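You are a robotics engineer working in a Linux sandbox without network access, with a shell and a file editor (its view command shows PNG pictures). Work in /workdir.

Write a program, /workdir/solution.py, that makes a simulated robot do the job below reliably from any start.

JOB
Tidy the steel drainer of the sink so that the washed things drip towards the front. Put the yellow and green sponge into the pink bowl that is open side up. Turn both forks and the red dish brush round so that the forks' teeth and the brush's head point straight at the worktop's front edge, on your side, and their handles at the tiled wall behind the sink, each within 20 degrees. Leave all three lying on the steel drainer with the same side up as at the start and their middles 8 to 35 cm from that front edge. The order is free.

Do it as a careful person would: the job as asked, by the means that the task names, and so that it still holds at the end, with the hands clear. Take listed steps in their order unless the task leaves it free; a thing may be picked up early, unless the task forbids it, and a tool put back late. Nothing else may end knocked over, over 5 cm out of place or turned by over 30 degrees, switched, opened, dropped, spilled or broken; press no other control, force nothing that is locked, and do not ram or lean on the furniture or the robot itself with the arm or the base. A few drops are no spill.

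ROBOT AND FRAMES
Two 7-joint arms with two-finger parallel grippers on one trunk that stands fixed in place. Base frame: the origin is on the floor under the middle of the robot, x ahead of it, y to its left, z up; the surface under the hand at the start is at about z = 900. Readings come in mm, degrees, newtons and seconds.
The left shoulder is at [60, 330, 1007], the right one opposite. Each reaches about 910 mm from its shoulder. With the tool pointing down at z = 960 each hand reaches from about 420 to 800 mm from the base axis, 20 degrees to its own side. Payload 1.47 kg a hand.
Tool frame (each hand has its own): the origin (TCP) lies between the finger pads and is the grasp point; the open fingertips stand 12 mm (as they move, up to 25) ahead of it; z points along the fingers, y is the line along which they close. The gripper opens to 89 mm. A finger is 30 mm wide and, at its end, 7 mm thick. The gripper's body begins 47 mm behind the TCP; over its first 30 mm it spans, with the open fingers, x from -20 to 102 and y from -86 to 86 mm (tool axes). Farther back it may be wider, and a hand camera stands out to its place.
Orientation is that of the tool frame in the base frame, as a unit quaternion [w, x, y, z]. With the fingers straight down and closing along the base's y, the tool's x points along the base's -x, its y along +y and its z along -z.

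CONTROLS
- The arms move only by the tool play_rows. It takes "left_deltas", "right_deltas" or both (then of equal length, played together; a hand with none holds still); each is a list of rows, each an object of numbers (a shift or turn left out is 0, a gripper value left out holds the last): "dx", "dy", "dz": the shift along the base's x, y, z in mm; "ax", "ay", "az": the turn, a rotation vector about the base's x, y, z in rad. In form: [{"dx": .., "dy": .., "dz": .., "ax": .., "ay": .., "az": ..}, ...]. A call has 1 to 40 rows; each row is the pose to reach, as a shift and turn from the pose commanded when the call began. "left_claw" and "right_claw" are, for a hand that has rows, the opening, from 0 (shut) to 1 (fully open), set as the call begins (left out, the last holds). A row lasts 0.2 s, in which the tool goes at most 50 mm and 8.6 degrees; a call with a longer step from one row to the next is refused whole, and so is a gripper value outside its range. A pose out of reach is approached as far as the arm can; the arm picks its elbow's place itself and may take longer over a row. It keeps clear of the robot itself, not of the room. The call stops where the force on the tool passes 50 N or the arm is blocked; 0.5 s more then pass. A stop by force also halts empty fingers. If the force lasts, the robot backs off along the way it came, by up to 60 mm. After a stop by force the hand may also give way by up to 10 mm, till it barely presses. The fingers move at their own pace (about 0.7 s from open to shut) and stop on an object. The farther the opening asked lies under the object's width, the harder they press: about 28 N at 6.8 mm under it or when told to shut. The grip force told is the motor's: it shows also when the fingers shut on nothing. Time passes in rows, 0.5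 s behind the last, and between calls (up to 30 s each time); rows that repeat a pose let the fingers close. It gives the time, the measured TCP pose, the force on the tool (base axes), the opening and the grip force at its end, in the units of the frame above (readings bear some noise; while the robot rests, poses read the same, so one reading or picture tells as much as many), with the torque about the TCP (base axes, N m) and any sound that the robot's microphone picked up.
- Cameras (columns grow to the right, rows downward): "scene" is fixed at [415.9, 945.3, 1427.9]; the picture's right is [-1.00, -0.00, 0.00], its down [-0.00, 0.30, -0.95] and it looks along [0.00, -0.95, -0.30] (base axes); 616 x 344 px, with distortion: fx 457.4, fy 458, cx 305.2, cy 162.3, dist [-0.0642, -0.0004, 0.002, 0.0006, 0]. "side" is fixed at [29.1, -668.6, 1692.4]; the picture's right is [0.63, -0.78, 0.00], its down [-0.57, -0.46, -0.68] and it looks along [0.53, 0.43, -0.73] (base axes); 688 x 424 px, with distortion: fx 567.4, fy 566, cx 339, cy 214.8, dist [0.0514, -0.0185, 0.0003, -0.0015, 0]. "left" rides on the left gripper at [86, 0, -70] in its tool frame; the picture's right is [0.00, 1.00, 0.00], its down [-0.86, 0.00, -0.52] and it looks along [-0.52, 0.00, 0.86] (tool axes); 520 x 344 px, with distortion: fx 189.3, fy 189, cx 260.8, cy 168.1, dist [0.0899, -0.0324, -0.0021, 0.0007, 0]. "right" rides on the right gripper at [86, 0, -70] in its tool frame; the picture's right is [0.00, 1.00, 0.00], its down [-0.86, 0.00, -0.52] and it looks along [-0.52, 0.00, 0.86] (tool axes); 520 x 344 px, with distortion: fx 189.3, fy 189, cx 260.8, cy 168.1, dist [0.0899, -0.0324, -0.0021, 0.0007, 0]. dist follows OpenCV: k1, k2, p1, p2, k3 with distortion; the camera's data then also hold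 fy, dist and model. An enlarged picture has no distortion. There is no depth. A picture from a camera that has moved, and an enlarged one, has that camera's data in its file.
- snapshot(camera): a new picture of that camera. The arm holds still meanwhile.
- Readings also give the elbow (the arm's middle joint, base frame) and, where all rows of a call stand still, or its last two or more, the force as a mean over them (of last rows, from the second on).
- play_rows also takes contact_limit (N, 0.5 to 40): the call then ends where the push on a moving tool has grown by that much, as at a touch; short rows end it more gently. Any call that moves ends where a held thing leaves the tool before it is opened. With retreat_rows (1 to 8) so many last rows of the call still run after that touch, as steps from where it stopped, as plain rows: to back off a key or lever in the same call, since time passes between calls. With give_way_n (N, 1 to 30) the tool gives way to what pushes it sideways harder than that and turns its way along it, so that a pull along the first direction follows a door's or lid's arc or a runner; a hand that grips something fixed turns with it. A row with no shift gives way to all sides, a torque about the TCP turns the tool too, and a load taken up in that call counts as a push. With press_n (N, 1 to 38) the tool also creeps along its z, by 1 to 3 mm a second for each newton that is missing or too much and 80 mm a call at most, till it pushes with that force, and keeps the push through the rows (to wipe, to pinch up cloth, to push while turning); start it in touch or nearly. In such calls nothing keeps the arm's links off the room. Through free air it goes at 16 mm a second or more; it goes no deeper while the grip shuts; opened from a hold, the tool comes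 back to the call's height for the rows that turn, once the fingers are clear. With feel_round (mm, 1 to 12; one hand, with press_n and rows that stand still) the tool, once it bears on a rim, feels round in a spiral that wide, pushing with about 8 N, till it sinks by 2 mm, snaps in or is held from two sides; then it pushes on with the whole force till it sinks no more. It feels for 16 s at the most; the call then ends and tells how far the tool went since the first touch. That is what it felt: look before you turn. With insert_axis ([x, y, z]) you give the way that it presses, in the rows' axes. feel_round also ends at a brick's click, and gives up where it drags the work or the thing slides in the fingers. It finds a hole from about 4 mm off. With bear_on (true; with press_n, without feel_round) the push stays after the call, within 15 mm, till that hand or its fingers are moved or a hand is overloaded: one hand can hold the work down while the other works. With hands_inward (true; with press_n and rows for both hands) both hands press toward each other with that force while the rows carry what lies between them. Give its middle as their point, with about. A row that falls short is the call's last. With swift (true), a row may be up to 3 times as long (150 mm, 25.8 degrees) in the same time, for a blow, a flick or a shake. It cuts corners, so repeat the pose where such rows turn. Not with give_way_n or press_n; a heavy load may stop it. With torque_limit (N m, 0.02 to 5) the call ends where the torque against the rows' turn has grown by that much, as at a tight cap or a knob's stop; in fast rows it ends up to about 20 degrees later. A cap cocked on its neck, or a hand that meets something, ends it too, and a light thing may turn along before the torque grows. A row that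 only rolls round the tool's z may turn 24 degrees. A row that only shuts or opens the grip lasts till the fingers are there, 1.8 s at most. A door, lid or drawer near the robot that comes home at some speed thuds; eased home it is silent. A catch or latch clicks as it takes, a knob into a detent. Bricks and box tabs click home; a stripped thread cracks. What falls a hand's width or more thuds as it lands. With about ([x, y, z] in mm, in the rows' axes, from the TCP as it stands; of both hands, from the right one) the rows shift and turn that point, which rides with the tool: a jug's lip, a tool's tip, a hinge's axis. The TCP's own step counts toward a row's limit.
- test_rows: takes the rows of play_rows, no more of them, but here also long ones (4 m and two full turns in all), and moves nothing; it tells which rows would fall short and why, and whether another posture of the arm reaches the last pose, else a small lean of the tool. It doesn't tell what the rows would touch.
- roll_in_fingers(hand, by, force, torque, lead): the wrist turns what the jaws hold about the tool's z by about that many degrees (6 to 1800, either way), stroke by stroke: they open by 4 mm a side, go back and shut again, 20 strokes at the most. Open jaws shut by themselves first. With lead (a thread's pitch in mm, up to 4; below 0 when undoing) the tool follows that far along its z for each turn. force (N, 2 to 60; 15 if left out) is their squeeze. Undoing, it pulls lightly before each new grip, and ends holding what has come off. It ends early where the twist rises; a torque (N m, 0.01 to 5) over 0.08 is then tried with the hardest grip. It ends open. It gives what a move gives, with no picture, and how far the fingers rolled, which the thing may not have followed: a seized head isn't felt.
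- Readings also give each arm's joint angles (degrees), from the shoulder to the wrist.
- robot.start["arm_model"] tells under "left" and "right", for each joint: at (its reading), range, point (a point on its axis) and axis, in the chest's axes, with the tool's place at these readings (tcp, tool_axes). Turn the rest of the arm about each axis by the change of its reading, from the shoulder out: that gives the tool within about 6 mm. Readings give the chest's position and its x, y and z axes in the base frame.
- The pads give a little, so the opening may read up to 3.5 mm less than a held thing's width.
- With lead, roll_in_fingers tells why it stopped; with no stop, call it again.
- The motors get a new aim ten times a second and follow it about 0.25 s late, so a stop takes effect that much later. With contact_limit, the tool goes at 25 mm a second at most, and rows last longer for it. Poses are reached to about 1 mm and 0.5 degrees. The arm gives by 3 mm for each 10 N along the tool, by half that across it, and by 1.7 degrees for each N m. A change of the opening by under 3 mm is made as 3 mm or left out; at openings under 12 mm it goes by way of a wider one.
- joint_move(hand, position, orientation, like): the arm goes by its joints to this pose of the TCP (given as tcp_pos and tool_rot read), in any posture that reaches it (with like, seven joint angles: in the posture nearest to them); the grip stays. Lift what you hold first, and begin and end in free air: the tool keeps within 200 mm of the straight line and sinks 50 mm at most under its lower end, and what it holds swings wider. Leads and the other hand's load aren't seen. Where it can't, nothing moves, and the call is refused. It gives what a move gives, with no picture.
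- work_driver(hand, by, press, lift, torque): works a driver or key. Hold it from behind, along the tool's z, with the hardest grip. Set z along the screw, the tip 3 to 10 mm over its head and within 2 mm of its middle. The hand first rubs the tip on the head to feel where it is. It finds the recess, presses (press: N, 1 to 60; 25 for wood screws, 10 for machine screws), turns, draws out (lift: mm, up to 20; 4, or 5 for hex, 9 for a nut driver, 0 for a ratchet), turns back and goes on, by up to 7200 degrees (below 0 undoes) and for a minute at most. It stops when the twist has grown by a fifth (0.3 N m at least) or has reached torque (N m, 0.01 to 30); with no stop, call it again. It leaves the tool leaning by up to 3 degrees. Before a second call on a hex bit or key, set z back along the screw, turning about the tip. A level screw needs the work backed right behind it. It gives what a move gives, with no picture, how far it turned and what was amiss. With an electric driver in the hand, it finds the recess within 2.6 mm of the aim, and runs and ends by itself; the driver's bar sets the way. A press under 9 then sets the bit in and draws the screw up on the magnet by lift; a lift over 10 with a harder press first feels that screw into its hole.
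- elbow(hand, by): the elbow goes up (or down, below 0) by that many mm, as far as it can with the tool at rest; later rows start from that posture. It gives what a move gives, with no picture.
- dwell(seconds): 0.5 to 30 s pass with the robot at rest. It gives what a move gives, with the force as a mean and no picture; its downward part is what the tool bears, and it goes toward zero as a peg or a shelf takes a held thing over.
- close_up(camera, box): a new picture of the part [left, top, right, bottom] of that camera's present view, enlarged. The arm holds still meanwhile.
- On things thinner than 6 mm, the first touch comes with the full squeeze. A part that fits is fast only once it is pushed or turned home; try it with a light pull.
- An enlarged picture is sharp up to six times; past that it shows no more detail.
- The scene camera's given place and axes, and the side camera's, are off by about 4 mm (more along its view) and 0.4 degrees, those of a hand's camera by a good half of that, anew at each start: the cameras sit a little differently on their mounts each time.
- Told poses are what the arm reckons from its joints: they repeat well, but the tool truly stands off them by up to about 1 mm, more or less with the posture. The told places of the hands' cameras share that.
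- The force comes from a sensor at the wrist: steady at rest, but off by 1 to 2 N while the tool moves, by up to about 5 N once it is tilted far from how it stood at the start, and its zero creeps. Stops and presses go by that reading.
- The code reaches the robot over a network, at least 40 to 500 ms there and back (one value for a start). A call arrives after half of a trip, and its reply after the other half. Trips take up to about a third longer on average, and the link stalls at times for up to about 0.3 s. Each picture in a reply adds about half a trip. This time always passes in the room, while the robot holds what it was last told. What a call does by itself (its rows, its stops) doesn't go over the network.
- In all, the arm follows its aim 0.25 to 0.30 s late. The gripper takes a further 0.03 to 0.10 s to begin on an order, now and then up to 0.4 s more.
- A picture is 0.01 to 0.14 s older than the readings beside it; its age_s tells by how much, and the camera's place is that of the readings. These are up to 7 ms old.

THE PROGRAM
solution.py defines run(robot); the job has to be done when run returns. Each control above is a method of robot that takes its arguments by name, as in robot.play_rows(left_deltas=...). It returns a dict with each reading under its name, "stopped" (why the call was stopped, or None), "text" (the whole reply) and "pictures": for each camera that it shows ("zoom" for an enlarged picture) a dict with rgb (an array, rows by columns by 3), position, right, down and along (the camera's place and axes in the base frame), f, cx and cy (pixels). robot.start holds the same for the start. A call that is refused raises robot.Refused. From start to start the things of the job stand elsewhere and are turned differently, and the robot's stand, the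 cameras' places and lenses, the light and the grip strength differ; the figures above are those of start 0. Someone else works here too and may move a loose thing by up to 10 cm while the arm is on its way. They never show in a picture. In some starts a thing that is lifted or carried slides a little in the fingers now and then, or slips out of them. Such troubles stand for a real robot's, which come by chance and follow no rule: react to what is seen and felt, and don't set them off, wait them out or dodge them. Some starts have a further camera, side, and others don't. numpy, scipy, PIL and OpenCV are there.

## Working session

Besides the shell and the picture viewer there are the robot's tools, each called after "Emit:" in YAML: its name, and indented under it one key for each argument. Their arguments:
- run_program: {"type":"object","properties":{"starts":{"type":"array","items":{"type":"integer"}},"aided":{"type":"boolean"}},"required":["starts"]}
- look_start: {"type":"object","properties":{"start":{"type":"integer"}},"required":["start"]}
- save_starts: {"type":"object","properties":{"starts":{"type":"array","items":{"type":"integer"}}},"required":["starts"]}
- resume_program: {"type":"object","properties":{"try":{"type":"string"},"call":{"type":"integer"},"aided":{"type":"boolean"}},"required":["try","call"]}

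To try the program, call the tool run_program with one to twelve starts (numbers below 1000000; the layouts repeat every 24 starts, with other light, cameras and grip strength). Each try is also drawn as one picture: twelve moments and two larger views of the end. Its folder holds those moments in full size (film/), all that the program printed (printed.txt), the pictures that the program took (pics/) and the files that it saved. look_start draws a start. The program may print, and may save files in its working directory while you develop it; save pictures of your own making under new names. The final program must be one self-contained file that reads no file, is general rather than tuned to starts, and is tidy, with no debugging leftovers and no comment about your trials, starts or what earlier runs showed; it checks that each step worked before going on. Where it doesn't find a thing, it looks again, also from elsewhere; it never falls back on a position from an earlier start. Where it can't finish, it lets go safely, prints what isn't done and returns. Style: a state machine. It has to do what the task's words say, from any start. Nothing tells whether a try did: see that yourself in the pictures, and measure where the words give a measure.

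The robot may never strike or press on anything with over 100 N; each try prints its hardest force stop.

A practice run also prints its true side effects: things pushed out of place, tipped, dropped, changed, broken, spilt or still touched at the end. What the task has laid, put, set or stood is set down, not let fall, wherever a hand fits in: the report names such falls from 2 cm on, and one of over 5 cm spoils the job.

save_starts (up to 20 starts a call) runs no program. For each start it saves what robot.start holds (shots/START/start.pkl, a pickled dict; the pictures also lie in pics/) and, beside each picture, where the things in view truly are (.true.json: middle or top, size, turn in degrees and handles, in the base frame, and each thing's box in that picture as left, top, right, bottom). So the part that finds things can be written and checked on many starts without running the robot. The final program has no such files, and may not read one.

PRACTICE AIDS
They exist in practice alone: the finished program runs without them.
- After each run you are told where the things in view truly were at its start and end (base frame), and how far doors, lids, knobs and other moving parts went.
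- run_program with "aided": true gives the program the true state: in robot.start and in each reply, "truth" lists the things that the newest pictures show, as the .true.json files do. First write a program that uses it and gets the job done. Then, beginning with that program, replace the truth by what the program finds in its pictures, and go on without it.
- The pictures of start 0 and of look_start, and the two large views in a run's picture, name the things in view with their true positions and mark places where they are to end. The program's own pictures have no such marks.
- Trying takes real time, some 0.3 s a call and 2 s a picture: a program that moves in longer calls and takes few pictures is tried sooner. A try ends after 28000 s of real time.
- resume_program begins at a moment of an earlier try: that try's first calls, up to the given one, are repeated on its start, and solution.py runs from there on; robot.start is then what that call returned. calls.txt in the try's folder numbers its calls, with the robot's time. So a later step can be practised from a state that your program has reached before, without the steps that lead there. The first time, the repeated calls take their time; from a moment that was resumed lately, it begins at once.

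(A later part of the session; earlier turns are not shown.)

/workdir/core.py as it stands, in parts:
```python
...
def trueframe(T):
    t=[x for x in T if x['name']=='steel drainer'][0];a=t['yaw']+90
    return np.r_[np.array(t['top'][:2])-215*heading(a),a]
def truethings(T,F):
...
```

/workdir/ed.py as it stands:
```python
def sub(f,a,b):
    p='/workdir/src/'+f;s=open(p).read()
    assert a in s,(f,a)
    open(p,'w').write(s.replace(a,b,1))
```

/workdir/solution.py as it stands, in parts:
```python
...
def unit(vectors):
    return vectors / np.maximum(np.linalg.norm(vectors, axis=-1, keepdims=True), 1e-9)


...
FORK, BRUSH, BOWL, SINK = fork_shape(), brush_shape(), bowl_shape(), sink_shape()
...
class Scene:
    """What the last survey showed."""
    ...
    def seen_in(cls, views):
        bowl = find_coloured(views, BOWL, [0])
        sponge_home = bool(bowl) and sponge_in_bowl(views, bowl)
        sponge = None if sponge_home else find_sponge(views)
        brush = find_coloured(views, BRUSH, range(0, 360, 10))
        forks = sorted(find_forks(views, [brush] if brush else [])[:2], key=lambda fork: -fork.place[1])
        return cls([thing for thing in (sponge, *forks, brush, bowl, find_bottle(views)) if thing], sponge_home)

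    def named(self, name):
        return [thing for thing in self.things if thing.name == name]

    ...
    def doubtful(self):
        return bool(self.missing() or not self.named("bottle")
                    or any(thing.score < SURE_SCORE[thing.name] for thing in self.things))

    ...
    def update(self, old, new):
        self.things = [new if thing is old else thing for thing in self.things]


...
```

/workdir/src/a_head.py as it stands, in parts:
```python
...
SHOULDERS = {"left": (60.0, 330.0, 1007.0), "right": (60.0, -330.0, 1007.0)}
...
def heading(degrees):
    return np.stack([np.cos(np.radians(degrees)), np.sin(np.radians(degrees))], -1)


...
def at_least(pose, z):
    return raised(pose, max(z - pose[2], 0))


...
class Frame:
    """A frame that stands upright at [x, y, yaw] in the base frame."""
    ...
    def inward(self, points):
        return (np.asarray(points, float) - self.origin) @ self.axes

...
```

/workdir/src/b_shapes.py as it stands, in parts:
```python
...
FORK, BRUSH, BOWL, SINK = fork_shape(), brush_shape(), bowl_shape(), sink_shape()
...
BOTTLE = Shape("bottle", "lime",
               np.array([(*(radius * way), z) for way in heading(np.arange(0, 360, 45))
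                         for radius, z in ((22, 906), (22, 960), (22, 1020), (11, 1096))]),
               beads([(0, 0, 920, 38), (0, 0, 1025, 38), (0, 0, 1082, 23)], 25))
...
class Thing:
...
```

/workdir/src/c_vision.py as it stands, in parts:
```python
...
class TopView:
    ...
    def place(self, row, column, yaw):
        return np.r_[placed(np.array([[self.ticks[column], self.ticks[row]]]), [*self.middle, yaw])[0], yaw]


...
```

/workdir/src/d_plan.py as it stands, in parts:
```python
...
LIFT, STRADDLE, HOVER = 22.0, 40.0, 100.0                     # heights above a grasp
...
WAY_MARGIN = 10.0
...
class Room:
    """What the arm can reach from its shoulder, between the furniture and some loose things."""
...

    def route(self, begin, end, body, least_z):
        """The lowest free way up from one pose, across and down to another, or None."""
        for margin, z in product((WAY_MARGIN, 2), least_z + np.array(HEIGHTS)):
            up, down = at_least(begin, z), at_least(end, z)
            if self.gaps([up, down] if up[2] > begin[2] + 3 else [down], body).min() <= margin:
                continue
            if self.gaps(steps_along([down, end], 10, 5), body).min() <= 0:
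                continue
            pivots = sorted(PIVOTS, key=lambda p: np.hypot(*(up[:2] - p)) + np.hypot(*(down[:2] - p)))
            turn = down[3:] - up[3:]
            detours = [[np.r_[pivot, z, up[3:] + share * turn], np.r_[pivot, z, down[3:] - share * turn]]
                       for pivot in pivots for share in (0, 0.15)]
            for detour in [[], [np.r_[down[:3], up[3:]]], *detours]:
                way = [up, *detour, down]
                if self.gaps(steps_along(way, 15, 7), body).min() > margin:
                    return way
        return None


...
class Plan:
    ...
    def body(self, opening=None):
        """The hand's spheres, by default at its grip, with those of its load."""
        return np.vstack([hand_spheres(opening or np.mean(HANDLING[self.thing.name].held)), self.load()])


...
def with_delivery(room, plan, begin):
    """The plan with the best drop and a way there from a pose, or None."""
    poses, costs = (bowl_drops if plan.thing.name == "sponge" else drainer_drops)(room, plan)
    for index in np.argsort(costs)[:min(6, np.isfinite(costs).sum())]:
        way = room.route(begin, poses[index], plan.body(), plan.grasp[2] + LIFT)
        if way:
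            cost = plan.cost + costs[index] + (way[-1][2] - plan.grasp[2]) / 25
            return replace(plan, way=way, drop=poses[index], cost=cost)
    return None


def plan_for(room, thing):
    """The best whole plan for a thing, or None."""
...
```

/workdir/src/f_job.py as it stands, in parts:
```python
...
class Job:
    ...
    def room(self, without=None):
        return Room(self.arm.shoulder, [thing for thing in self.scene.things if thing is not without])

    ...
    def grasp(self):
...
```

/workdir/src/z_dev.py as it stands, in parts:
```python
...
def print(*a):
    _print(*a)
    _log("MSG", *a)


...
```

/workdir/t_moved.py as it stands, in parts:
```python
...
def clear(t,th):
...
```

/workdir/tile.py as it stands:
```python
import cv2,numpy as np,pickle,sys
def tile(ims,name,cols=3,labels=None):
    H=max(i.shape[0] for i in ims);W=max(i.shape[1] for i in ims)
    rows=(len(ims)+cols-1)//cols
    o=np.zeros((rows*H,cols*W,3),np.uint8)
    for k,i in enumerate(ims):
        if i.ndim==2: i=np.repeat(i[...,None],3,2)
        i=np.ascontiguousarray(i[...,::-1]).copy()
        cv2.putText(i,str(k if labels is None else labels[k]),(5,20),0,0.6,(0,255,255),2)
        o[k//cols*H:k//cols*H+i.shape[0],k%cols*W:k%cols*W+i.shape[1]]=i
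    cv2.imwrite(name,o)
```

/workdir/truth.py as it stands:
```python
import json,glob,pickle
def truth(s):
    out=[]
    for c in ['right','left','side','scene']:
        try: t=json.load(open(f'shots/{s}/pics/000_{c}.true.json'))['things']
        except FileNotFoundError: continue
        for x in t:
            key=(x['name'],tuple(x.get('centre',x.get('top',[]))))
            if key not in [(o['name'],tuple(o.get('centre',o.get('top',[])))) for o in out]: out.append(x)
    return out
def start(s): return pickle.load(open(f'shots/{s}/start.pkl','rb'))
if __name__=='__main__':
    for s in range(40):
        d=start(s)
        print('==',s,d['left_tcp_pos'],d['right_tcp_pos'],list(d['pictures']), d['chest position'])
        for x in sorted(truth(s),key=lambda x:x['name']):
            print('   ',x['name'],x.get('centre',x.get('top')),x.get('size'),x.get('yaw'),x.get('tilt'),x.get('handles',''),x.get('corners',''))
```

```bash
cd /workdir && cat t_moved.py; echo -----; cat t_plan.py; echo ----; for r in runs/016_*; do echo $r; grep -E "^(CHOOSE|MSG)" $r/log.txt | cut -c1-170; done
```

```text
from core import *
import time,sys
rng=np.random.default_rng(int(sys.argv[2]) if len(sys.argv)>2 else 0)
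which=sys.argv[1]
def clear(t,th):
    if t.shape is BOWL:
        if t.place[0]>525 or t.place[1]>110 or (t.place[1]<-235 and t.place[0]>170): return False
        return all(clear(o,[t]) for o in th)
    sp=t.spheres()
    if sp[:,0].max()>595 or t.place[0]<35 or sp[:,1].max()>200 : return False
    if ((sp[:,0]>245)&(sp[:,1]-sp[:,3]<-325)).any(): return False
    for o in th:
        if o.shape is BOWL:
            r=np.linalg.norm(sp[:,:2]-o.place[:2],axis=1)
            if (r-sp[:,3]*.8<34+(sp[:,2]-902)*58/78).any(): return False
        else:
            q=o.spheres()
            if (cdist(sp[:,:3],q[:,:3])-q[:,3]-sp[:,3:]).min()<(-5 if o.shape is BOTTLE else 0): return False
    return True
bad=0;N=0
for s in range(24):
    T=truth(s);F=Frame(trueframe(T));th=truethings(T,F)
    if s==21: th.append(Thing(BOTTLE,np.array([252.,-220,0]),1))
    sh=F.inward(SHOULDERS['left' if s==21 else 'right'])
    if which=='brush':
        th=[t for t in th if t.name not in('fork','sponge')]+[Thing(FORK,np.array([200.,v,180]),1) for v in (105,35)]
    if which=='fork': th=[t for t in th if t.name!='sponge']
    for k in range(6):
        cand=[t for t in th if t.name==which];t=cand[k%len(cand)]
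        rest=[x for x in th if x is not t]
        for _ in range(100):
            m=Thing(t.shape,t.place+np.r_[rng.uniform(50,100)*heading(rng.uniform(0,360)),0],1)
            if clear(m,rest): break
        else: continue
        t0=time.time()
        if which=='bowl':
            sp=[x for x in rest if x.name=='sponge'][0]
            p=plan_for(Room(sh,[x for x in rest if x is not sp]+[m]),sp)
        else: p=plan_for(Room(sh,rest),m)
        N+=1
        if p is None:
            bad+=1;print(s,'NO PLAN',m.place,'grasps',len(grasps(Room(sh,rest),m)) if which!='bowl' else '',[(x.name,x.place[:2]) for x in rest if x.name in('bowl','bottle')],'sh',sh,round(time.time()-t0,1),flush=True)
        elif time.time()-t0>5 or p.cost>12: print(s,'hard',m.place,p.grasp,p.opening,p.drop,round(p.way[-1][2]),round(p.cost,1),round(time.time()-t0,1),flush=True)
print(which,bad,N)
-----
from core import *
import time,sys
for s in map(int,sys.argv[1:]) if sys.argv[1:] else range(24):
    T=truth(s);F=Frame(trueframe(T));th=truethings(T,F)
    if s==21: th.append(Thing(BOTTLE,np.array([252.,-220,0]),1))
    sh=F.inward(SHOULDERS['left' if s==21 else 'right'])
    order=[t for t in th if t.name=='sponge']+sorted([t for t in th if t.name=='fork'],key=lambda t:-t.place[1])+[t for t in th if t.name=='brush']
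    print('==',s)
    for t in order:
        t0=time.time()
        p=plan_for(Room(sh,[x for x in th if x is not t]),t)
        if p is None: print('  ',t.name,t.place,'NO PLAN',round(time.time()-t0,1));continue
        print('  ',t.name,t.place,'grasp',p.grasp,p.opening,'drop',p.drop,'z',round(p.way[-1][2]-p.grasp[2]),'via',[w[:2] for w in p.way[1:-1]][:1],'cost %.1f'%p.cost,'%.1fs'%(time.time()-t0))
        th=[x for x in th if x is not t]
        if t.name!='sponge':
            turn=p.drop[3]-p.grasp[3]
            th.append(Thing(t.shape,np.r_[placed((t.place[:2]-p.grasp[:2])[None],[*p.drop[:2],turn])[0],t.place[2]+turn],1))
----
runs/016_start115
CHOOSE sponge [227.5 -17.8   3.3] 1.00 grasp [227.5 -17.8 930.8   3.3   0. ] 88.8 drop [521.  -43.2 960.    0.   20. ] z 1023
CHOOSE fork [184.7 123.3   8.3] 0.89 grasp [184.7 123.3 926.7   8.3   0. ] 31 drop [200.  105.  926.7 180.    0. ] z 949
CHOOSE fork [214.  -83.4   0.2] 0.74 grasp [214.  -83.4 926.7   0.2   0. ] 31 drop [200.   35.  926.7 180.    0. ] z 949
CHOOSE brush [ 190.5 -164.2   -0.3] 0.95 grasp [ 180.5 -164.1  933.3   -0.3    0. ] 54 drop [ 210.   -75.   933.3 -180.     0. ] z 955
MSG The drainer is tidy.
runs/016_start117
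CHOOSE sponge [243.8  50.3  -7.7] 1.00 grasp [232.   51.9 930.8  -7.7   0. ] 88.8 drop [446.7  -4.1 960.  -15.   36. ] z 1038
CHOOSE fork [171.7 139.    1.2] 0.77 grasp [171.7 139.  926.7   1.2   0. ] 31 drop [ 200.   105.   926.7 -180.     0. ] z 949
CHOOSE fork [160.4 -21.5  -0.2] 0.78 grasp [160.4 -21.5 926.7  -0.2   0. ] 31 drop [ 200.    35.   926.7 -180.     0. ] z 949
CHOOSE brush [ 137.3 -101.1   -0.9] 0.93 grasp [ 112.3 -100.7  933.3   -0.9    0. ] 54 drop [ 200.   -55.   933.3 -180.     0. ] z 955
MSG The drainer is tidy.
runs/016_start119
CHOOSE sponge [351.7  54.  133.1] 1.00 grasp [351.7  54.  930.8 -46.9   0. ] 88.8 drop [ 514.1 -165.3  960.   -15.    36. ] z 1038
CHOOSE fork [201.9 135.5   0.5] 0.86 grasp [201.9 135.5 926.7   0.5   0. ] 31 drop [200.  105.  926.7 180.    0. ] z 949
CHOOSE fork [193.3 -27.9   0.1] 0.81 grasp [193.3 -27.9 926.7   0.1   0. ] 31 drop [200.   35.  926.7 180.    0. ] z 949
CHOOSE brush [ 168.1 -107.6   -0. ] 0.95 grasp [ 158.1 -107.6  933.3   -0.     0. ] 54 drop [ 210.   -75.   933.3 -180.     0. ] z 955
MSG The drainer is tidy.
runs/016_start120
CHOOSE sponge [ 45.6  50.7 104.3] 1.00 grasp [ 45.6  50.7 930.8 -75.7   0. ] 88.8 drop [425.8 -66.3 960.    0.    0. ] z 1023
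CHOOSE fork [136.7 134.8  -0.5] 0.97 grasp [136.7 134.8 926.7  -0.5   0. ] 31 drop [200.  105.  926.7 180.    0. ] z 949
CHOOSE fork [127.  -30.3  -0.5] 0.96 grasp [127.  -30.3 926.7  -0.5   0. ] 31 drop [200.   35.  926.7 180.    0. ] z 949
CHOOSE brush [ 104.6 -111.1   -0.4] 0.95 grasp [  94.6 -111.   933.3   -0.4    0. ] 54 drop [ 160.   -75.   933.3 -180.     0. ] z 955
MSG GRASP: the brush has been moved
CHOOSE brush [ 153.7 -160.1   -1.7] 0.92 grasp [ 128.7 -159.4  933.3 -181.7    0. ] 54 drop [175.  -75.  933.3   0.    0. ] z 1065
MSG CARRY: stopped in row 7 (right hand): the held thing left the tool; the commanded pose is now the measured one
CHOOSE brush [ 138.2 -157.6   -0.8] 0.95 grasp [ 128.2 -157.4  933.3 -180.8    0. ] 54 drop [160.  -75.  933.3   0.    0. ] z 1105
MSG The drainer is tidy.
runs/016_start122
CHOOSE sponge [63.6 90.5 64.7] 1.00 grasp [ 63.6  90.5 930.8  64.7   0. ] 88.8 drop [ 426.2 -137.   960.     0.    10. ] z 1023
CHOOSE fork [222.   99.3  90.7] 0.86 grasp [222.   99.3 926.7 -89.3   0. ] 31 drop [200.  105.  926.7   0.    0. ] z 949
CHOOSE fork [183.8 -27.    1. ] 0.81 grasp [183.8 -27.  926.7   1.    0. ] 31 drop [200.   35.  926.7 180.    0. ] z 949
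CHOOSE brush [ 162.5 -107.3    0. ] 0.91 grasp [ 152.5 -107.3  933.3    0.     0. ] 54 drop [ 185.   -85.   933.3 -180.     0. ] z 955
MSG The drainer is tidy.
runs/016_start123
CHOOSE sponge [ 70.5  15.3 160.1] 1.00 grasp [ 70.5  15.3 930.8 -19.9   0. ] 88.8 drop [437.9  93.6 960.    0.   10. ] z 1038
CHOOSE fork [213.5 145.9  -7.3] 0.84 grasp [213.5 145.9 926.7  -7.3   0. ] 17 drop [200.  105.  926.7 180.    0. ] z 949
CHOOSE fork [228.1 -80.2  -2.5] 0.74 grasp [228.1 -80.2 926.7  -2.5   0. ] 31 drop [200.   35.  926.7 180.    0. ] z 949
CHOOSE brush [ 162.2 -146.2   -7.3] 0.91 grasp [ 152.3 -145.   933.3   -7.3    0. ] 54 drop [ 210.   -85.   933.3 -180.     0. ] z 955
MSG The drainer is tidy.
runs/016_start124
CHOOSE sponge [ 46.9  48.4 104.5] 1.00 grasp [ 46.9  48.4 930.8 -75.5   0. ] 88.8 drop [525.3 -46.6 960.    0.   20. ] z 1038
CHOOSE fork [125.  142.2  -1.2] 0.95 grasp [125.  142.2 926.7  -1.2   0. ] 23 drop [200.  105.  926.7 180.    0. ] z 949
CHOOSE fork [134.8 -29.9  -0.2] 0.92 grasp [134.8 -29.9 926.7  -0.2   0. ] 31 drop [200.   35.  926.7 180.    0. ] z 949
CHOOSE brush [ 112.  -110.6   -0.1] 0.93 grasp [ 102.  -110.6  933.3   -0.1    0. ] 54 drop [ 210.   -65.   933.3 -180.     0. ] z 955
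MSG The drainer is tidy.
runs/016_start125
CHOOSE sponge [324.6  19.4   7.4] 1.00 grasp [324.6  19.4 930.8   7.4   0. ] 88.8 drop [ 507.9 -185.3  960.     0.    20. ] z 1038
CHOOSE fork [236.7 121.8  17.4] 0.74 grasp [236.7 121.8 926.7  17.4   0. ] 31 drop [200.  105.  926.7 180.    0. ] z 949
CHOOSE fork [211.9 -88.1   1.3] 0.71 grasp [211.9 -88.1 926.7   1.3   0. ] 31 drop [200.   35.  926.7 180.    0. ] z 949
CHOOSE brush [ 188.1 -169.4   -2. ] 0.89 grasp [ 178.1 -169.   933.3   -2.     0. ] 54 drop [ 210.   -75.   933.3 -180.     0. ] z 955
MSG The drainer is tidy.
runs/016_start127
CHOOSE sponge [301.4  53.5  -0.8] 1.00 grasp [301.4  53.5 930.8  -0.8   0. ] 88.8 drop [ 485.3 -137.7  960.     0.    20. ] z 1038
CHOOSE fork [194.8 150.2   8.4] 0.84 grasp [179.9 148.1 926.7   8.4   0. ] 17 drop [215.  105.  926.7 180.    0. ] z 949
CHOOSE fork [154.2 -81.5  -0.5] 0.90 grasp [139.2 -81.4 926.7  -0.5   0. ] 31 drop [215.   35.  926.7 180.    0. ] z 949
CHOOSE brush [ 111.5 -149.3   -0.4] 0.87 grasp [ 101.5 -149.3  933.3   -0.4    0. ] 54 drop [ 210.   -85.   933.3 -180.     0. ] z 955
MSG The drainer is tidy.
runs/016_start132
CHOOSE sponge [133.2  48.7 177.6] 1.00 grasp [133.2  48.7 930.8  -2.4   0. ] 88.8 drop [ 425.1 -182.1  960.     0.     0. ] z 1023
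CHOOSE fork [170.8 134.9  -0.4] 0.92 grasp [170.8 134.9 926.7  -0.4   0. ] 31 drop [200.  105.  926.7 180.    0. ] z 949
CHOOSE fork [159.9 -30.5  -0.5] 0.91 grasp [159.9 -30.5 926.7  -0.5   0. ] 31 drop [200.   35.  926.7 180.    0. ] z 949
CHOOSE brush [  98.5 -180.7   47.7] 0.98 grasp [  91.8 -188.1  933.3   47.7    0. ] 54 drop [ 210.   -65.   933.3 -180.     0. ] z 955
MSG The drainer is tidy.
runs/016_start137
CHOOSE sponge [261.6 -21.8 169.5] 1.00 grasp [261.6 -21.8 930.8 -10.5   0. ] 88.8 drop [ 505.9 -162.1  960.     0.    20. ] z 1038
CHOOSE fork [193.8 126.5 146.3] 0.87 grasp [193.8 126.5 926.7 -33.7   0. ] 31 drop [200.  105.  926.7   0.    0. ] z 949
CHOOSE fork [213.3 -92.2   1.4] 0.75 grasp [213.3 -92.2 926.7   1.4   0. ] 31 drop [200.   35.  926.7 180.    0. ] z 949
CHOOSE brush [ 191.8 -175.8   -0.8] 0.89 grasp [ 181.8 -175.7  933.3   -0.8    0. ] 54 drop [ 210.   -75.   933.3 -180.     0. ] z 955
MSG The drainer is tidy.
runs/016_start141
CHOOSE sponge [243.8  49.3  -8.5] 1.00 grasp [231.9  51.  930.8  -8.5   0. ] 88.8 drop [445.  -8. 960. -15.  36.] z 1038
CHOOSE fork [172.3 136.1  -0.1] 0.90 grasp [172.3 136.1 926.7  -0.1   0. ] 31 drop [ 200.   105.   926.7 -180.     0. ] z 949
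CHOOSE fork [162.9 -28.    0.1] 0.89 grasp [162.9 -28.  926.7   0.1   0. ] 31 drop [ 200.    25.   926.7 -180.     0. ] z 949
CHOOSE brush [ 139.  -107.8   -0.3] 0.96 grasp [  99.  -107.6  933.3   -0.3    0. ] 54 drop [ 190.   -65.   933.3 -180.     0. ] z 955
MSG The drainer is tidy.
```

```bash
cd /workdir && grep -hE "^SCENE" runs/016_start120/log.txt | cut -c1-260; cat > t_low.py <<'E'
from core import *
import time,sys
exec(open('t_moved.py').read().split('bad=0')[0].split("which=sys.argv[1]")[1])
rng=np.random.default_rng(1)
H=[];none=0;T0=time.time()
for s in range(24):
    T=truth(s);F=Frame(trueframe(T));th=truethings(T,F)
    if s==21: th.append(Thing(BOTTLE,np.array([252.,-220,0]),1))
    sh=F.inward(SHOULDERS['left' if s==21 else 'right'])
    th=[t for t in th if t.name not in('fork','sponge')]+[Thing(FORK,np.array([200.,v,180]),1) for v in (105,35)]
    t=[t for t in th if t.name=='brush'][0];rest=[x for x in th if x is not t]
    for k in range(5):
        for _ in range(100):
            m=Thing(t.shape,t.place+np.r_[rng.uniform(50,100)*heading(rng.uniform(-110,10)),0],1)
            if clear(m,rest): break
        else: continue
        t0=time.time();p=plan_for(Room(sh,rest),m)
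        if p is None: none+=1;print(s,'none',m.place);continue
        h=max(w[2] for w in p.way)-p.grasp[2];H.append(h)
        if h>50: print(s,m.place,[x.place[:2] for x in rest if x.name=='bottle'],p.grasp,p.opening,'h',round(h),'%.1fs'%(time.time()-t0),flush=True)
print(np.unique(np.round(H),return_counts=True),none,time.time()-T0)
E
python3 t_low.py
```

```text
SCENE [ 288.4 -269.6    0. ]  sponge(46,51|104)1.00 fork(137,135|-1)0.98 fork(126,-30|-1)0.96 brush(103,-110|-1)0.96 bowl(426,-66|0)0.96 bottle(216,-218|0)0.83 cpu 2.0
SCENE [ 287.7 -269.3   -0. ] home fork(137,135|-1)0.97 fork(127,-30|-1)0.96 brush(104,-111|-0)0.95 bowl(424,-66|0)0.94 bottle(216,-217|0)0.83 cpu 2.2
SCENE [ 287.6 -269.1   -0. ] home fork(198,106|-180)0.88 fork(127,-30|-1)0.96 brush(104,-111|-0)0.95 bowl(424,-66|0)0.98 bottle(216,-218|0)0.83 cpu 2.0
SCENE [ 287.3 -268.8   -0.1] home fork(199,106|-180)0.88 fork(197,35|-180)0.88 brush(105,-111|-0)0.95 bowl(424,-66|0)0.97 bottle(216,-218|0)0.83 cpu 1.9
SCENE [ 287.2 -268.6   -0.1] home fork(198,105|-180)0.89 fork(197,35|-180)0.89 brush(154,-160|-2)0.92 bowl(424,-66|0)0.93 bottle(217,-224|0)0.75 cpu 1.9
SCENE [ 288.3 -269.7    0. ] home fork(198,106|-180)0.87 fork(197,35|-180)0.87 brush(138,-158|-1)0.95 bowl(424,-66|0)0.96 bottle(216,-223|0)0.76 cpu 2.2
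SCENE [ 287.5 -268.6   -0. ] home fork(198,106|-180)0.88 fork(197,35|-180)0.89 brush(150,-74|-179)0.94 bowl(424,-66|0)0.96 bottle(216,-217|0)0.84 cpu 1.8
0 [ 170.5 -172.5    0. ] [array([ 219., -220.])] [ 110.5 -172.5  933.3 -180.     0. ] 54 h 172 0.2s
0 [ 145.8 -163.8    0. ] [array([ 219., -220.])] [ 120.8 -163.8  933.3 -180.     0. ] 54 h 172 0.3s
2 [ 247.3 -121.     0. ] [array([ 276., -220.])] [ 207.3 -121.   933.3    0.     0. ] 54 h 107 0.3s
2 [ 237.2 -135.4    0. ] [array([ 276., -220.])] [ 212.2 -135.4  933.3 -180.     0. ] 54 h 107 0.3s
2 [ 222.2 -121.6    0. ] [array([ 276., -220.])] [ 212.2 -121.6  933.3    0.     0. ] 54 h 107 0.3s
2 [ 247.1 -132.6    0. ] [array([ 276., -220.])] [ 222.1 -132.6  933.3    0.     0. ] 54 h 107 0.3s
3 [ 156.4 -206.6   -7. ] [array([ 305., -261.])] [ 146.5 -205.4  933.3   -7.     0. ] 54 h 172 0.3s
3 [ 146.1 -208.2   -7. ] [array([ 305., -261.])] [ 136.2 -207.   933.3   -7.     0. ] 54 h 107 0.2s
4 [ 150.3 -155.4    0. ] [array([ 225., -220.])] [ 140.3 -155.4  933.3 -180.     0. ] 54 h 132 0.3s
5 [ 272.3 -230.4    0. ] [array([ 305., -287.])] [ 212.3 -230.4  933.3 -180.     0. ] 54 h 92 0.3s
6 [ 191.4 -174.7    0. ] [array([ 247., -220.])] [ 131.4 -174.7  933.3 -180.     0. ] 54 h 172 0.3s
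7 [ 228.6 -175.1    0. ] [array([ 305., -243.])] [ 218.6 -175.1  933.3 -180.     0. ] 54 h 132 0.3s
7 [ 267.5 -153.5    0. ] [array([ 305., -243.])] [ 242.5 -153.5  933.3    0.     0. ] 54 h 92 0.3s
8 [ 222.1 -210.9    0. ] [array([ 305., -268.])] [ 197.1 -210.9  933.3 -180.     0. ] 54 h 172 0.3s
9 [ 153.6 -184.9   15. ] [array([ 266., -220.])] [ 144.  -187.5  933.3 -165.     0. ] 54 h 172 0.3s
9 [ 165.8 -184.2   15. ] [array([ 266., -220.])] [ 156.1 -186.8  933.3 -165.     0. ] 54 h 172 0.3s
10 [ 209.4 -179.8    0. ] [array([ 305., -241.])] [ 199.4 -179.8  933.3 -180.     0. ] 54 h 172 0.3s
10 [ 268.5 -187.     0. ] [array([ 305., -241.])] [ 208.5 -187.   933.3 -180.     0. ] 54 h 132 0.2s
11 [ 223.4 -191.7    0. ] [array([ 305., -259.])] [ 213.4 -191.7  933.3 -180.     0. ] 54 h 132 0.2s
11 [ 236.5 -203.6    0. ] [array([ 305., -259.])] [ 196.5 -203.6  933.3 -180.     0. ] 54 h 172 0.3s
11 [ 266.2 -203.4    0. ] [array([ 305., -259.])] [ 206.2 -203.4  933.3 -180.     0. ] 54 h 107 0.2s
12 [ 165.7 -233.5   48. ] [array([ 254., -220.])] [ 149.  -252.1  933.3 -132.     0. ] 54 h 172 0.3s
13 [ 144.  -153.4    0. ] [array([ 216., -220.])] [ 134.  -153.4  933.3 -180.     0. ] 54 h 132 0.3s
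14 [ 241.6 -122.5    0. ] [array([ 269., -220.])] [ 216.6 -122.5  933.3    0.     0. ] 54 h 107 0.3s
14 [ 181.1 -161.4    0. ] [array([ 269., -220.])] [ 171.1 -161.4  933.3 -180.     0. ] 54 h 172 0.3s
14 [ 232.9 -156.     0. ] [array([ 269., -220.])] [ 172.9 -156.   933.3 -180.     0. ] 54 h 107 0.4s
14 [ 222.2 -143.3    0. ] [array([ 269., -220.])] [ 197.2 -143.3  933.3 -180.     0. ] 54 h 92 0.4s
15 [ 138.6 -161.8    0. ] [array([ 223., -220.])] [ 128.6 -161.8  933.3 -180.     0. ] 54 h 172 0.3s
15 [ 104.  -160.2    0. ] [array([ 223., -220.])] [  94.  -160.2  933.3 -180.     0. ] 54 h 172 0.3s
15 [ 143.2 -162.8    0. ] [array([ 223., -220.])] [ 118.2 -162.8  933.3 -180.     0. ] 54 h 172 0.3s
16 [ 155.2 -160.7    0. ] [array([ 240., -220.])] [ 145.2 -160.7  933.3 -180.     0. ] 54 h 172 0.3s
16 [ 208.6 -165.7    0. ] [array([ 240., -220.])] [ 148.6 -165.7  933.3 -180.     0. ] 54 h 132 0.3s
17 [ 177.9 -233.6    0. ] [array([ 305., -286.])] [ 167.9 -233.6  933.3 -180.     0. ] 54 h 172 0.3s
18 [ 205.9 -169.8    0. ] [array([ 266., -220.])] [ 165.9 -169.8  933.3 -180.     0. ] 54 h 172 0.3s
19 [ 258.3 -214.8    0. ] [array([ 305., -272.])] [ 198.3 -214.8  933.3 -180.     0. ] 54 h 67 0.3s
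19 [ 182.3 -213.7    0. ] [array([ 305., -272.])] [ 172.3 -213.7  933.3 -180.     0. ] 54 h 172 0.3s
19 [ 185.4 -214.5    0. ] [array([ 305., -272.])] [ 175.4 -214.5  933.3 -180.     0. ] 54 h 172 0.3s
20 [ 235.6 -172.1  -11. ] [array([ 238., -220.])] [ 176.7 -160.6  935.9 -191.   -12. ] 54 h 172 0.2s
20 none [ 276.6 -167.9  -11. ]
22 [ 204.6 -158.7    0. ] [array([ 283., -220.])] [ 179.6 -158.7  933.3 -180.     0. ] 54 h 172 0.3s
23 [ 208.2 -157.6    0. ] [array([ 282., -220.])] [ 183.2 -157.6  933.3 -180.     0. ] 54 h 172 0.3s
(array([ 22.,  34.,  47.,  67.,  92., 107., 132., 172.]), array([62, 16,  1,  1,  3,  8,  6, 22])) 1 33.267566442489624
```

```bash
cd /workdir && cp -r src src_016 && python3 - <<'E'
from ed import sub
sub('src/d_plan.py','''    def route(self, begin, end, body, least_z):''','''    def slid_free(self, pose, body):
        """The nearest pose with room that a level shift reaches without closing in; with none, itself."""
        shifts = np.arange(0, 81, 5.0)[:, None, None] * np.pad(heading(np.arange(0, 360, 22.5)), ((0, 0), (0, 3)))
        poses = (pose + shifts).reshape(-1, 5)
        gaps = self.gaps(poses, body).reshape(shifts.shape[:2])
        never_closer = np.minimum.accumulate(gaps, 0) > gaps[0] - 0.3
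        return poses[np.argmax(never_closer & (gaps > WAY_MARGIN + 4))]

    def route(self, begin, end, body, least_z):''')
sub('src/d_plan.py','''    for index in np.argsort(costs)[:min(6, np.isfinite(costs).sum())]:
        way = room.route(begin, poses[index], plan.body(), plan.grasp[2] + LIFT)
        if way:
            cost = plan.cost + costs[index] + (way[-1][2] - plan.grasp[2]) / 25
            return replace(plan, way=way, drop=poses[index], cost=cost)''','''    lifted = at_least(begin, plan.grasp[2] + LIFT)
    free = room.slid_free(lifted, plan.body())
    for index in np.argsort(costs)[:min(6, np.isfinite(costs).sum())]:
        way = room.route(free, poses[index], plan.body(), plan.grasp[2] + LIFT)
        if way:
            cost = plan.cost + costs[index] + (way[-1][2] - plan.grasp[2]) / 25
            return replace(plan, way=[lifted, free, *way], drop=poses[index], cost=cost)''')
E
python3 t_low.py
```

```text
0 [ 170.5 -172.5    0. ] [array([ 219., -220.])] [ 110.5 -172.5  933.3 -180.     0. ] 54 h 172 0.3s
0 [ 145.8 -163.8    0. ] [array([ 219., -220.])] [ 120.8 -163.8  933.3 -180.     0. ] 54 h 172 0.3s
2 [ 247.3 -121.     0. ] [array([ 276., -220.])] [ 207.3 -121.   933.3    0.     0. ] 54 h 107 0.3s
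2 [ 237.2 -135.4    0. ] [array([ 276., -220.])] [ 212.2 -135.4  933.3 -180.     0. ] 54 h 107 0.3s
2 [ 222.2 -121.6    0. ] [array([ 276., -220.])] [ 212.2 -121.6  933.3    0.     0. ] 54 h 107 0.3s
2 [ 247.1 -132.6    0. ] [array([ 276., -220.])] [ 222.1 -132.6  933.3    0.     0. ] 54 h 107 0.3s
3 [ 156.4 -206.6   -7. ] [array([ 305., -261.])] [ 146.5 -205.4  933.3   -7.     0. ] 54 h 172 0.3s
3 [ 146.1 -208.2   -7. ] [array([ 305., -261.])] [ 136.2 -207.   933.3   -7.     0. ] 54 h 107 0.3s
4 [ 150.3 -155.4    0. ] [array([ 225., -220.])] [ 140.3 -155.4  933.3 -180.     0. ] 54 h 132 0.3s
5 [ 272.3 -230.4    0. ] [array([ 305., -287.])] [ 212.3 -230.4  933.3 -180.     0. ] 54 h 92 0.3s
6 [ 191.4 -174.7    0. ] [array([ 247., -220.])] [ 131.4 -174.7  933.3 -180.     0. ] 54 h 172 0.3s
7 [ 228.6 -175.1    0. ] [array([ 305., -243.])] [ 218.6 -175.1  933.3 -180.     0. ] 54 h 132 0.3s
7 [ 267.5 -153.5    0. ] [array([ 305., -243.])] [ 242.5 -153.5  933.3    0.     0. ] 54 h 92 0.3s
8 [ 222.1 -210.9    0. ] [array([ 305., -268.])] [ 197.1 -210.9  933.3 -180.     0. ] 54 h 172 0.3s
9 [ 153.6 -184.9   15. ] [array([ 266., -220.])] [ 144.  -187.5  933.3 -165.     0. ] 54 h 172 0.3s
9 [ 165.8 -184.2   15. ] [array([ 266., -220.])] [ 156.1 -186.8  933.3 -165.     0. ] 54 h 172 0.3s
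10 [ 209.4 -179.8    0. ] [array([ 305., -241.])] [ 199.4 -179.8  933.3 -180.     0. ] 54 h 172 0.3s
10 [ 268.5 -187.     0. ] [array([ 305., -241.])] [ 208.5 -187.   933.3 -180.     0. ] 54 h 132 0.2s
11 [ 223.4 -191.7    0. ] [array([ 305., -259.])] [ 213.4 -191.7  933.3 -180.     0. ] 54 h 132 0.3s
11 [ 236.5 -203.6    0. ] [array([ 305., -259.])] [ 196.5 -203.6  933.3 -180.     0. ] 54 h 172 0.3s
11 [ 266.2 -203.4    0. ] [array([ 305., -259.])] [ 206.2 -203.4  933.3 -180.     0. ] 54 h 107 0.2s
12 [ 165.7 -233.5   48. ] [array([ 254., -220.])] [ 149.  -252.1  933.3 -132.     0. ] 54 h 172 0.3s
13 [ 144.  -153.4    0. ] [array([ 216., -220.])] [ 134.  -153.4  933.3 -180.     0. ] 54 h 132 0.3s
14 [ 241.6 -122.5    0. ] [array([ 269., -220.])] [ 216.6 -122.5  933.3    0.     0. ] 54 h 107 0.3s
14 [ 181.1 -161.4    0. ] [array([ 269., -220.])] [ 171.1 -161.4  933.3 -180.     0. ] 54 h 172 0.3s
14 [ 232.9 -156.     0. ] [array([ 269., -220.])] [ 172.9 -156.   933.3 -180.     0. ] 54 h 107 0.4s
14 [ 222.2 -143.3    0. ] [array([ 269., -220.])] [ 197.2 -143.3  933.3 -180.     0. ] 54 h 92 0.4s
15 [ 138.6 -161.8    0. ] [array([ 223., -220.])] [ 128.6 -161.8  933.3 -180.     0. ] 54 h 172 0.3s
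15 [ 104.  -160.2    0. ] [array([ 223., -220.])] [  94.  -160.2  933.3 -180.     0. ] 54 h 172 0.3s
15 [ 143.2 -162.8    0. ] [array([ 223., -220.])] [ 118.2 -162.8  933.3 -180.     0. ] 54 h 172 0.3s
16 [ 155.2 -160.7    0. ] [array([ 240., -220.])] [ 145.2 -160.7  933.3 -180.     0. ] 54 h 172 0.3s
16 [ 208.6 -165.7    0. ] [array([ 240., -220.])] [ 148.6 -165.7  933.3 -180.     0. ] 54 h 132 0.3s
17 [ 177.9 -233.6    0. ] [array([ 305., -286.])] [ 167.9 -233.6  933.3 -180.     0. ] 54 h 172 0.3s
18 [ 205.9 -169.8    0. ] [array([ 266., -220.])] [ 165.9 -169.8  933.3 -180.     0. ] 54 h 172 0.3s
19 [ 258.3 -214.8    0. ] [array([ 305., -272.])] [ 198.3 -214.8  933.3 -180.     0. ] 54 h 67 0.3s
19 [ 182.3 -213.7    0. ] [array([ 305., -272.])] [ 172.3 -213.7  933.3 -180.     0. ] 54 h 172 0.3s
19 [ 185.4 -214.5    0. ] [array([ 305., -272.])] [ 175.4 -214.5  933.3 -180.     0. ] 54 h 172 0.3s
20 [ 235.6 -172.1  -11. ] [array([ 238., -220.])] [ 176.7 -160.6  935.9 -191.   -12. ] 54 h 172 0.2s
20 none [ 276.6 -167.9  -11. ]
22 [ 204.6 -158.7    0. ] [array([ 283., -220.])] [ 179.6 -158.7  933.3 -180.     0. ] 54 h 172 0.3s
23 [ 208.2 -157.6    0. ] [array([ 282., -220.])] [ 183.2 -157.6  933.3 -180.     0. ] 54 h 172 0.3s
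(array([ 22.,  34.,  47.,  67.,  92., 107., 132., 172.]), array([62, 16,  1,  1,  3,  8,  6, 22])) 1 34.52205276489258Traceback (most recent call last):
  File "<stdin>", line 2, in <module>
  File "/workdir/ed.py", line 2, in sub
    p='/workdir/src/'+f;s=open(p).read()
                          ~~~~^^^
FileNotFoundError: [Errno 2] No such file or directory: '/workdir/src/src/d_plan.py'
```

```bash
cd /workdir && python3 - <<'E'
from ed import sub
sub('d_plan.py','''    def route(self, begin, end, body, least_z):''','''    def slid_free(self, pose, body):
        """The nearest pose with room that a level shift reaches without closing in; with none, itself."""
        shifts = np.arange(0, 81, 5.0)[:, None, None] * np.pad(heading(np.arange(0, 360, 22.5)), ((0, 0), (0, 3)))
        poses = (pose + shifts).reshape(-1, 5)
        gaps = self.gaps(poses, body).reshape(shifts.shape[:2])
        never_closer = np.minimum.accumulate(gaps, 0) > gaps[0] - 0.3
        return poses[np.argmax(never_closer & (gaps > WAY_MARGIN + 4))]

    def route(self, begin, end, body, least_z):''')
sub('d_plan.py','''    for index in np.argsort(costs)[:min(6, np.isfinite(costs).sum())]:
        way = room.route(begin, poses[index], plan.body(), plan.grasp[2] + LIFT)
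        if way:
            cost = plan.cost + costs[index] + (way[-1][2] - plan.grasp[2]) / 25
            return replace(plan, way=way, drop=poses[index], cost=cost)''','''    lifted = at_least(begin, plan.grasp[2] + LIFT)
    free = room.slid_free(lifted, plan.body())
    for index in np.argsort(costs)[:min(6, np.isfinite(costs).sum())]:
        way = room.route(free, poses[index], plan.body(), plan.grasp[2] + LIFT)
        if way:
            cost = plan.cost + costs[index] + (way[-1][2] - plan.grasp[2]) / 25
            return replace(plan, way=[lifted, free, *way], drop=poses[index], cost=cost)''')
E
python3 t_low.py
```

```text
14 [ 232.9 -156.     0. ] [array([ 269., -220.])] [ 172.9 -156.   933.3 -180.     0. ] 54 h 107 0.4s
18 [ 205.9 -169.8    0. ] [array([ 266., -220.])] [ 165.9 -169.8  933.3 -180.     0. ] 54 h 92 0.4s
18 [ 209.8 -156.6    0. ] [array([ 266., -220.])] [ 169.8 -156.6  933.3 -180.     0. ] 54 h 92 0.4s
20 none [ 276.6 -167.9  -11. ]
(array([ 22.,  34.,  92., 107.]), array([88, 28,  2,  1])) 1 38.62630772590637
```

```bash
cd /workdir && cat > fake_bowl.py <<'E'


# fault injection in my own belief only: the first survey's bowl is remembered at a wrong place
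_seen_in = Scene.seen_in.__func__
_count = [0]
def _faked(cls, views):
    scene = _seen_in(cls, views)
    if not scene.sponge_home and scene.named("bowl") and not scene.doubtful() and not _count[0]:
        _count[0] += 1
        bowl = scene.named("bowl")[0]
        way = unit(np.array([400.0, -60.0]) - bowl.place[:2] + [0, 30])
        scene.update(bowl, Thing(BOWL, bowl.place + np.r_[70 * way, 0], 1.0))
    return scene
Scene.seen_in = classmethod(_faked)
E
cat src/[a-f]_*.py src/z_dev.py fake_bowl.py > solution.py && python3 -m py_compile solution.py
```

```text
(no output)
```

Emit:
run_program:
  starts: [0,5,21,23]

```text
start 0: the program ran to its end; ended at 217 s after 129 calls; force stops 0; side effects: none; picture: runs/017_start0/film.png
truly, at the start (base frame, mm): sponge middle [335.0, -217.0, 918.0]; mixing bowl middle [715.0, -335.0, 941.0], turned -163.0 degrees; fork middle [425.0, -135.0, 906.0], turned -90.0 degrees; steel drainer top [500.0, -270.0, 902.0], turned -90.0 degrees; fork middle [415.0, -300.0, 906.0], turned -90.0 degrees; dish brush middle [394.0, -380.0, 921.0], turned 0.0 degrees; dish soap bottle middle [504.0, -490.0, 1000.0], turned -90.0 degrees
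truly, at the end (base frame, mm): sponge middle [716.0, -334.0, 940.0]; mixing bowl middle [715.0, -335.0, 941.0], turned -163.0 degrees; fork middle [493.0, -165.0, 906.0], turned 90.0 degrees; steel drainer top [500.0, -270.0, 902.0], turned -90.0 degrees; fork middle [491.0, -235.0, 906.0], turned 90.0 degrees; dish brush middle [442.0, -346.0, 922.0], turned 180.0 degrees; plug middle [804.0, -20.0, 918.0], turned -90.0 degrees; filter tap lever middle [849.0, -156.0, 985.0], turned to -0.0 degrees (shut 0.0, open 60.0); kitchen sink tap spout middle [732.0, 392.0, 1174.0], turned to 0.0 degrees (shut 0.0, open 60.0); water bottle middle [826.0, 160.0, 1045.0], turned -90.0 degrees; dish soap bottle middle [504.0, -490.0, 1000.0], turned -90.0 degrees
truly, parts that move: kitchen sink tap spout turns from 0 (shut) to 60 (open) degrees: 0 at the start, 0 to 0 on the way, 0 at the end; filter tap lever turns from 0 (shut) to 60 (open) degrees: -0 at the start, -0 to -0 on the way, -0 at the end; worktop lamp switch turns from -7 (shut) to 7 (open) degrees: 7 at the start, 7 to 7 on the way, 7 at the end; pan cupboard door turns from 0 (shut) to 100 (open) degrees: 0 at the start, 0 to 0 on the way, 0 at the end
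The drainer is tidy.

start 5: the program ran to its end; ended at 204 s after 129 calls; force stops 0; side effects: none; picture: runs/017_start5/film.png
truly, at the start (base frame, mm): sponge middle [612.0, -255.0, 918.0]; mixing bowl middle [798.0, -466.0, 940.0], turned 26.0 degrees; fork middle [522.0, -153.0, 906.0], turned -73.0 degrees; steel drainer top [500.0, -270.0, 902.0], turned -90.0 degrees; fork middle [501.0, -367.0, 906.0], turned -90.0 degrees; dish brush middle [480.0, -448.0, 920.0], turned 0.0 degrees; dish soap bottle middle [590.0, -557.0, 1000.0], turned -90.0 degrees
truly, at the end (base frame, mm): sponge middle [805.0, -465.0, 938.0]; mixing bowl middle [798.0, -466.0, 940.0], turned 26.0 degrees; fork middle [487.0, -162.0, 906.0], turned 90.0 degrees; steel drainer top [500.0, -270.0, 902.0], turned -90.0 degrees; fork middle [486.0, -232.0, 906.0], turned 89.0 degrees; dish brush middle [489.0, -353.0, 922.0], turned -179.0 degrees; plug middle [804.0, -20.0, 918.0], turned -90.0 degrees; filter tap lever middle [849.0, -156.0, 985.0], turned to -0.0 degrees (shut 0.0, open 60.0); kitchen sink tap spout middle [732.0, 392.0, 1174.0], turned to 0.0 degrees (shut 0.0, open 60.0); water bottle middle [826.0, 160.0, 1045.0], turned -90.0 degrees
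truly, parts that move: kitchen sink tap spout turns from 0 (shut) to 60 (open) degrees: 0 at the start, 0 to 0 on the way, 0 at the end; filter tap lever turns from 0 (shut) to 60 (open) degrees: -0 at the start, -0 to -0 on the way, -0 at the end; worktop lamp switch turns from -7 (shut) to 7 (open) degrees: 7 at the start, 7 to 7 on the way, 7 at the end
The drainer is tidy.

start 21: the program ran to its end; ended at 234 s after 128 calls; force stops 0; side effects: none; picture: runs/017_start21/film.png
truly, at the start (base frame, mm): sponge middle [674.0, 290.0, 918.0]; mixing bowl middle [853.0, 389.0, 941.0], turned 108.0 degrees; fork middle [562.0, 301.0, 906.0], turned -45.0 degrees; steel drainer top [686.0, 234.0, 902.0], turned -45.0 degrees; fork middle [672.0, 177.0, 906.0], turned -45.0 degrees; dish brush middle [713.0, 105.0, 921.0], turned 45.0 degrees
truly, at the end (base frame, mm): sponge middle [872.0, 399.0, 942.0]; mixing bowl middle [853.0, 389.0, 941.0], turned 108.0 degrees; fork middle [601.0, 293.0, 906.0], turned 135.0 degrees; steel drainer top [686.0, 234.0, 902.0], turned -45.0 degrees; fork middle [651.0, 245.0, 906.0], turned 136.0 degrees; dish brush middle [692.0, 171.0, 922.0], turned -135.0 degrees; plug middle [724.0, 625.0, 918.0], turned -45.0 degrees; filter tap lever middle [852.0, 561.0, 985.0], turned to -0.0 degrees (shut 0.0, open 60.0); water bottle middle [612.0, 768.0, 1045.0], turned -45.0 degrees; dish soap bottle middle [869.0, 106.0, 1000.0], turned -45.0 degrees
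truly, parts that move: filter tap lever turns from 0 (shut) to 60 (open) degrees: -0 at the start, -0 to -0 on the way, -0 at the end; worktop lamp switch turns from -7 (shut) to 7 (open) degrees: 7 at the start, 7 to 7 on the way, 7 at the end; pan cupboard door turns from 0 (shut) to 100 (open) degrees: 0 at the start, 0 to 0 on the way, 0 at the end
The drainer is tidy.

start 23: the program ran to its end; ended at 213 s after 130 calls; force stops 0; side effects: none; picture: runs/017_start23/film.png
truly, at the start (base frame, mm): sponge middle [687.0, -216.0, 918.0]; mixing bowl middle [837.0, -435.0, 941.0], turned -20.0 degrees; fork middle [538.0, -135.0, 906.0], turned -90.0 degrees; steel drainer top [550.0, -270.0, 902.0], turned -90.0 degrees; fork middle [528.0, -300.0, 906.0], turned -90.0 degrees; dish brush middle [507.0, -380.0, 922.0], turned 0.0 degrees; dish soap bottle middle [617.0, -490.0, 1000.0], turned -90.0 degrees
truly, at the end (base frame, mm): sponge middle [854.0, -435.0, 939.0]; mixing bowl middle [837.0, -435.0, 941.0], turned -20.0 degrees; fork middle [534.0, -166.0, 906.0], turned 90.0 degrees; steel drainer top [550.0, -270.0, 902.0], turned -90.0 degrees; fork middle [531.0, -235.0, 906.0], turned 90.0 degrees; dish brush middle [530.0, -356.0, 922.0], turned 180.0 degrees; plug middle [854.0, -20.0, 918.0], turned -90.0 degrees; filter tap lever middle [899.0, -156.0, 985.0], turned to -0.0 degrees (shut 0.0, open 60.0); water bottle middle [876.0, 160.0, 1045.0], turned -90.0 degrees; dish soap bottle middle [617.0, -490.0, 1000.0], turned -90.0 degrees
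truly, parts that move: filter tap lever turns from 0 (shut) to 60 (open) degrees: -0 at the start, -0 to -0 on the way, -0 at the end; worktop lamp switch turns from -7 (shut) to 7 (open) degrees: 7 at the start, 7 to 7 on the way, 7 at the end
The drainer is tidy.
```

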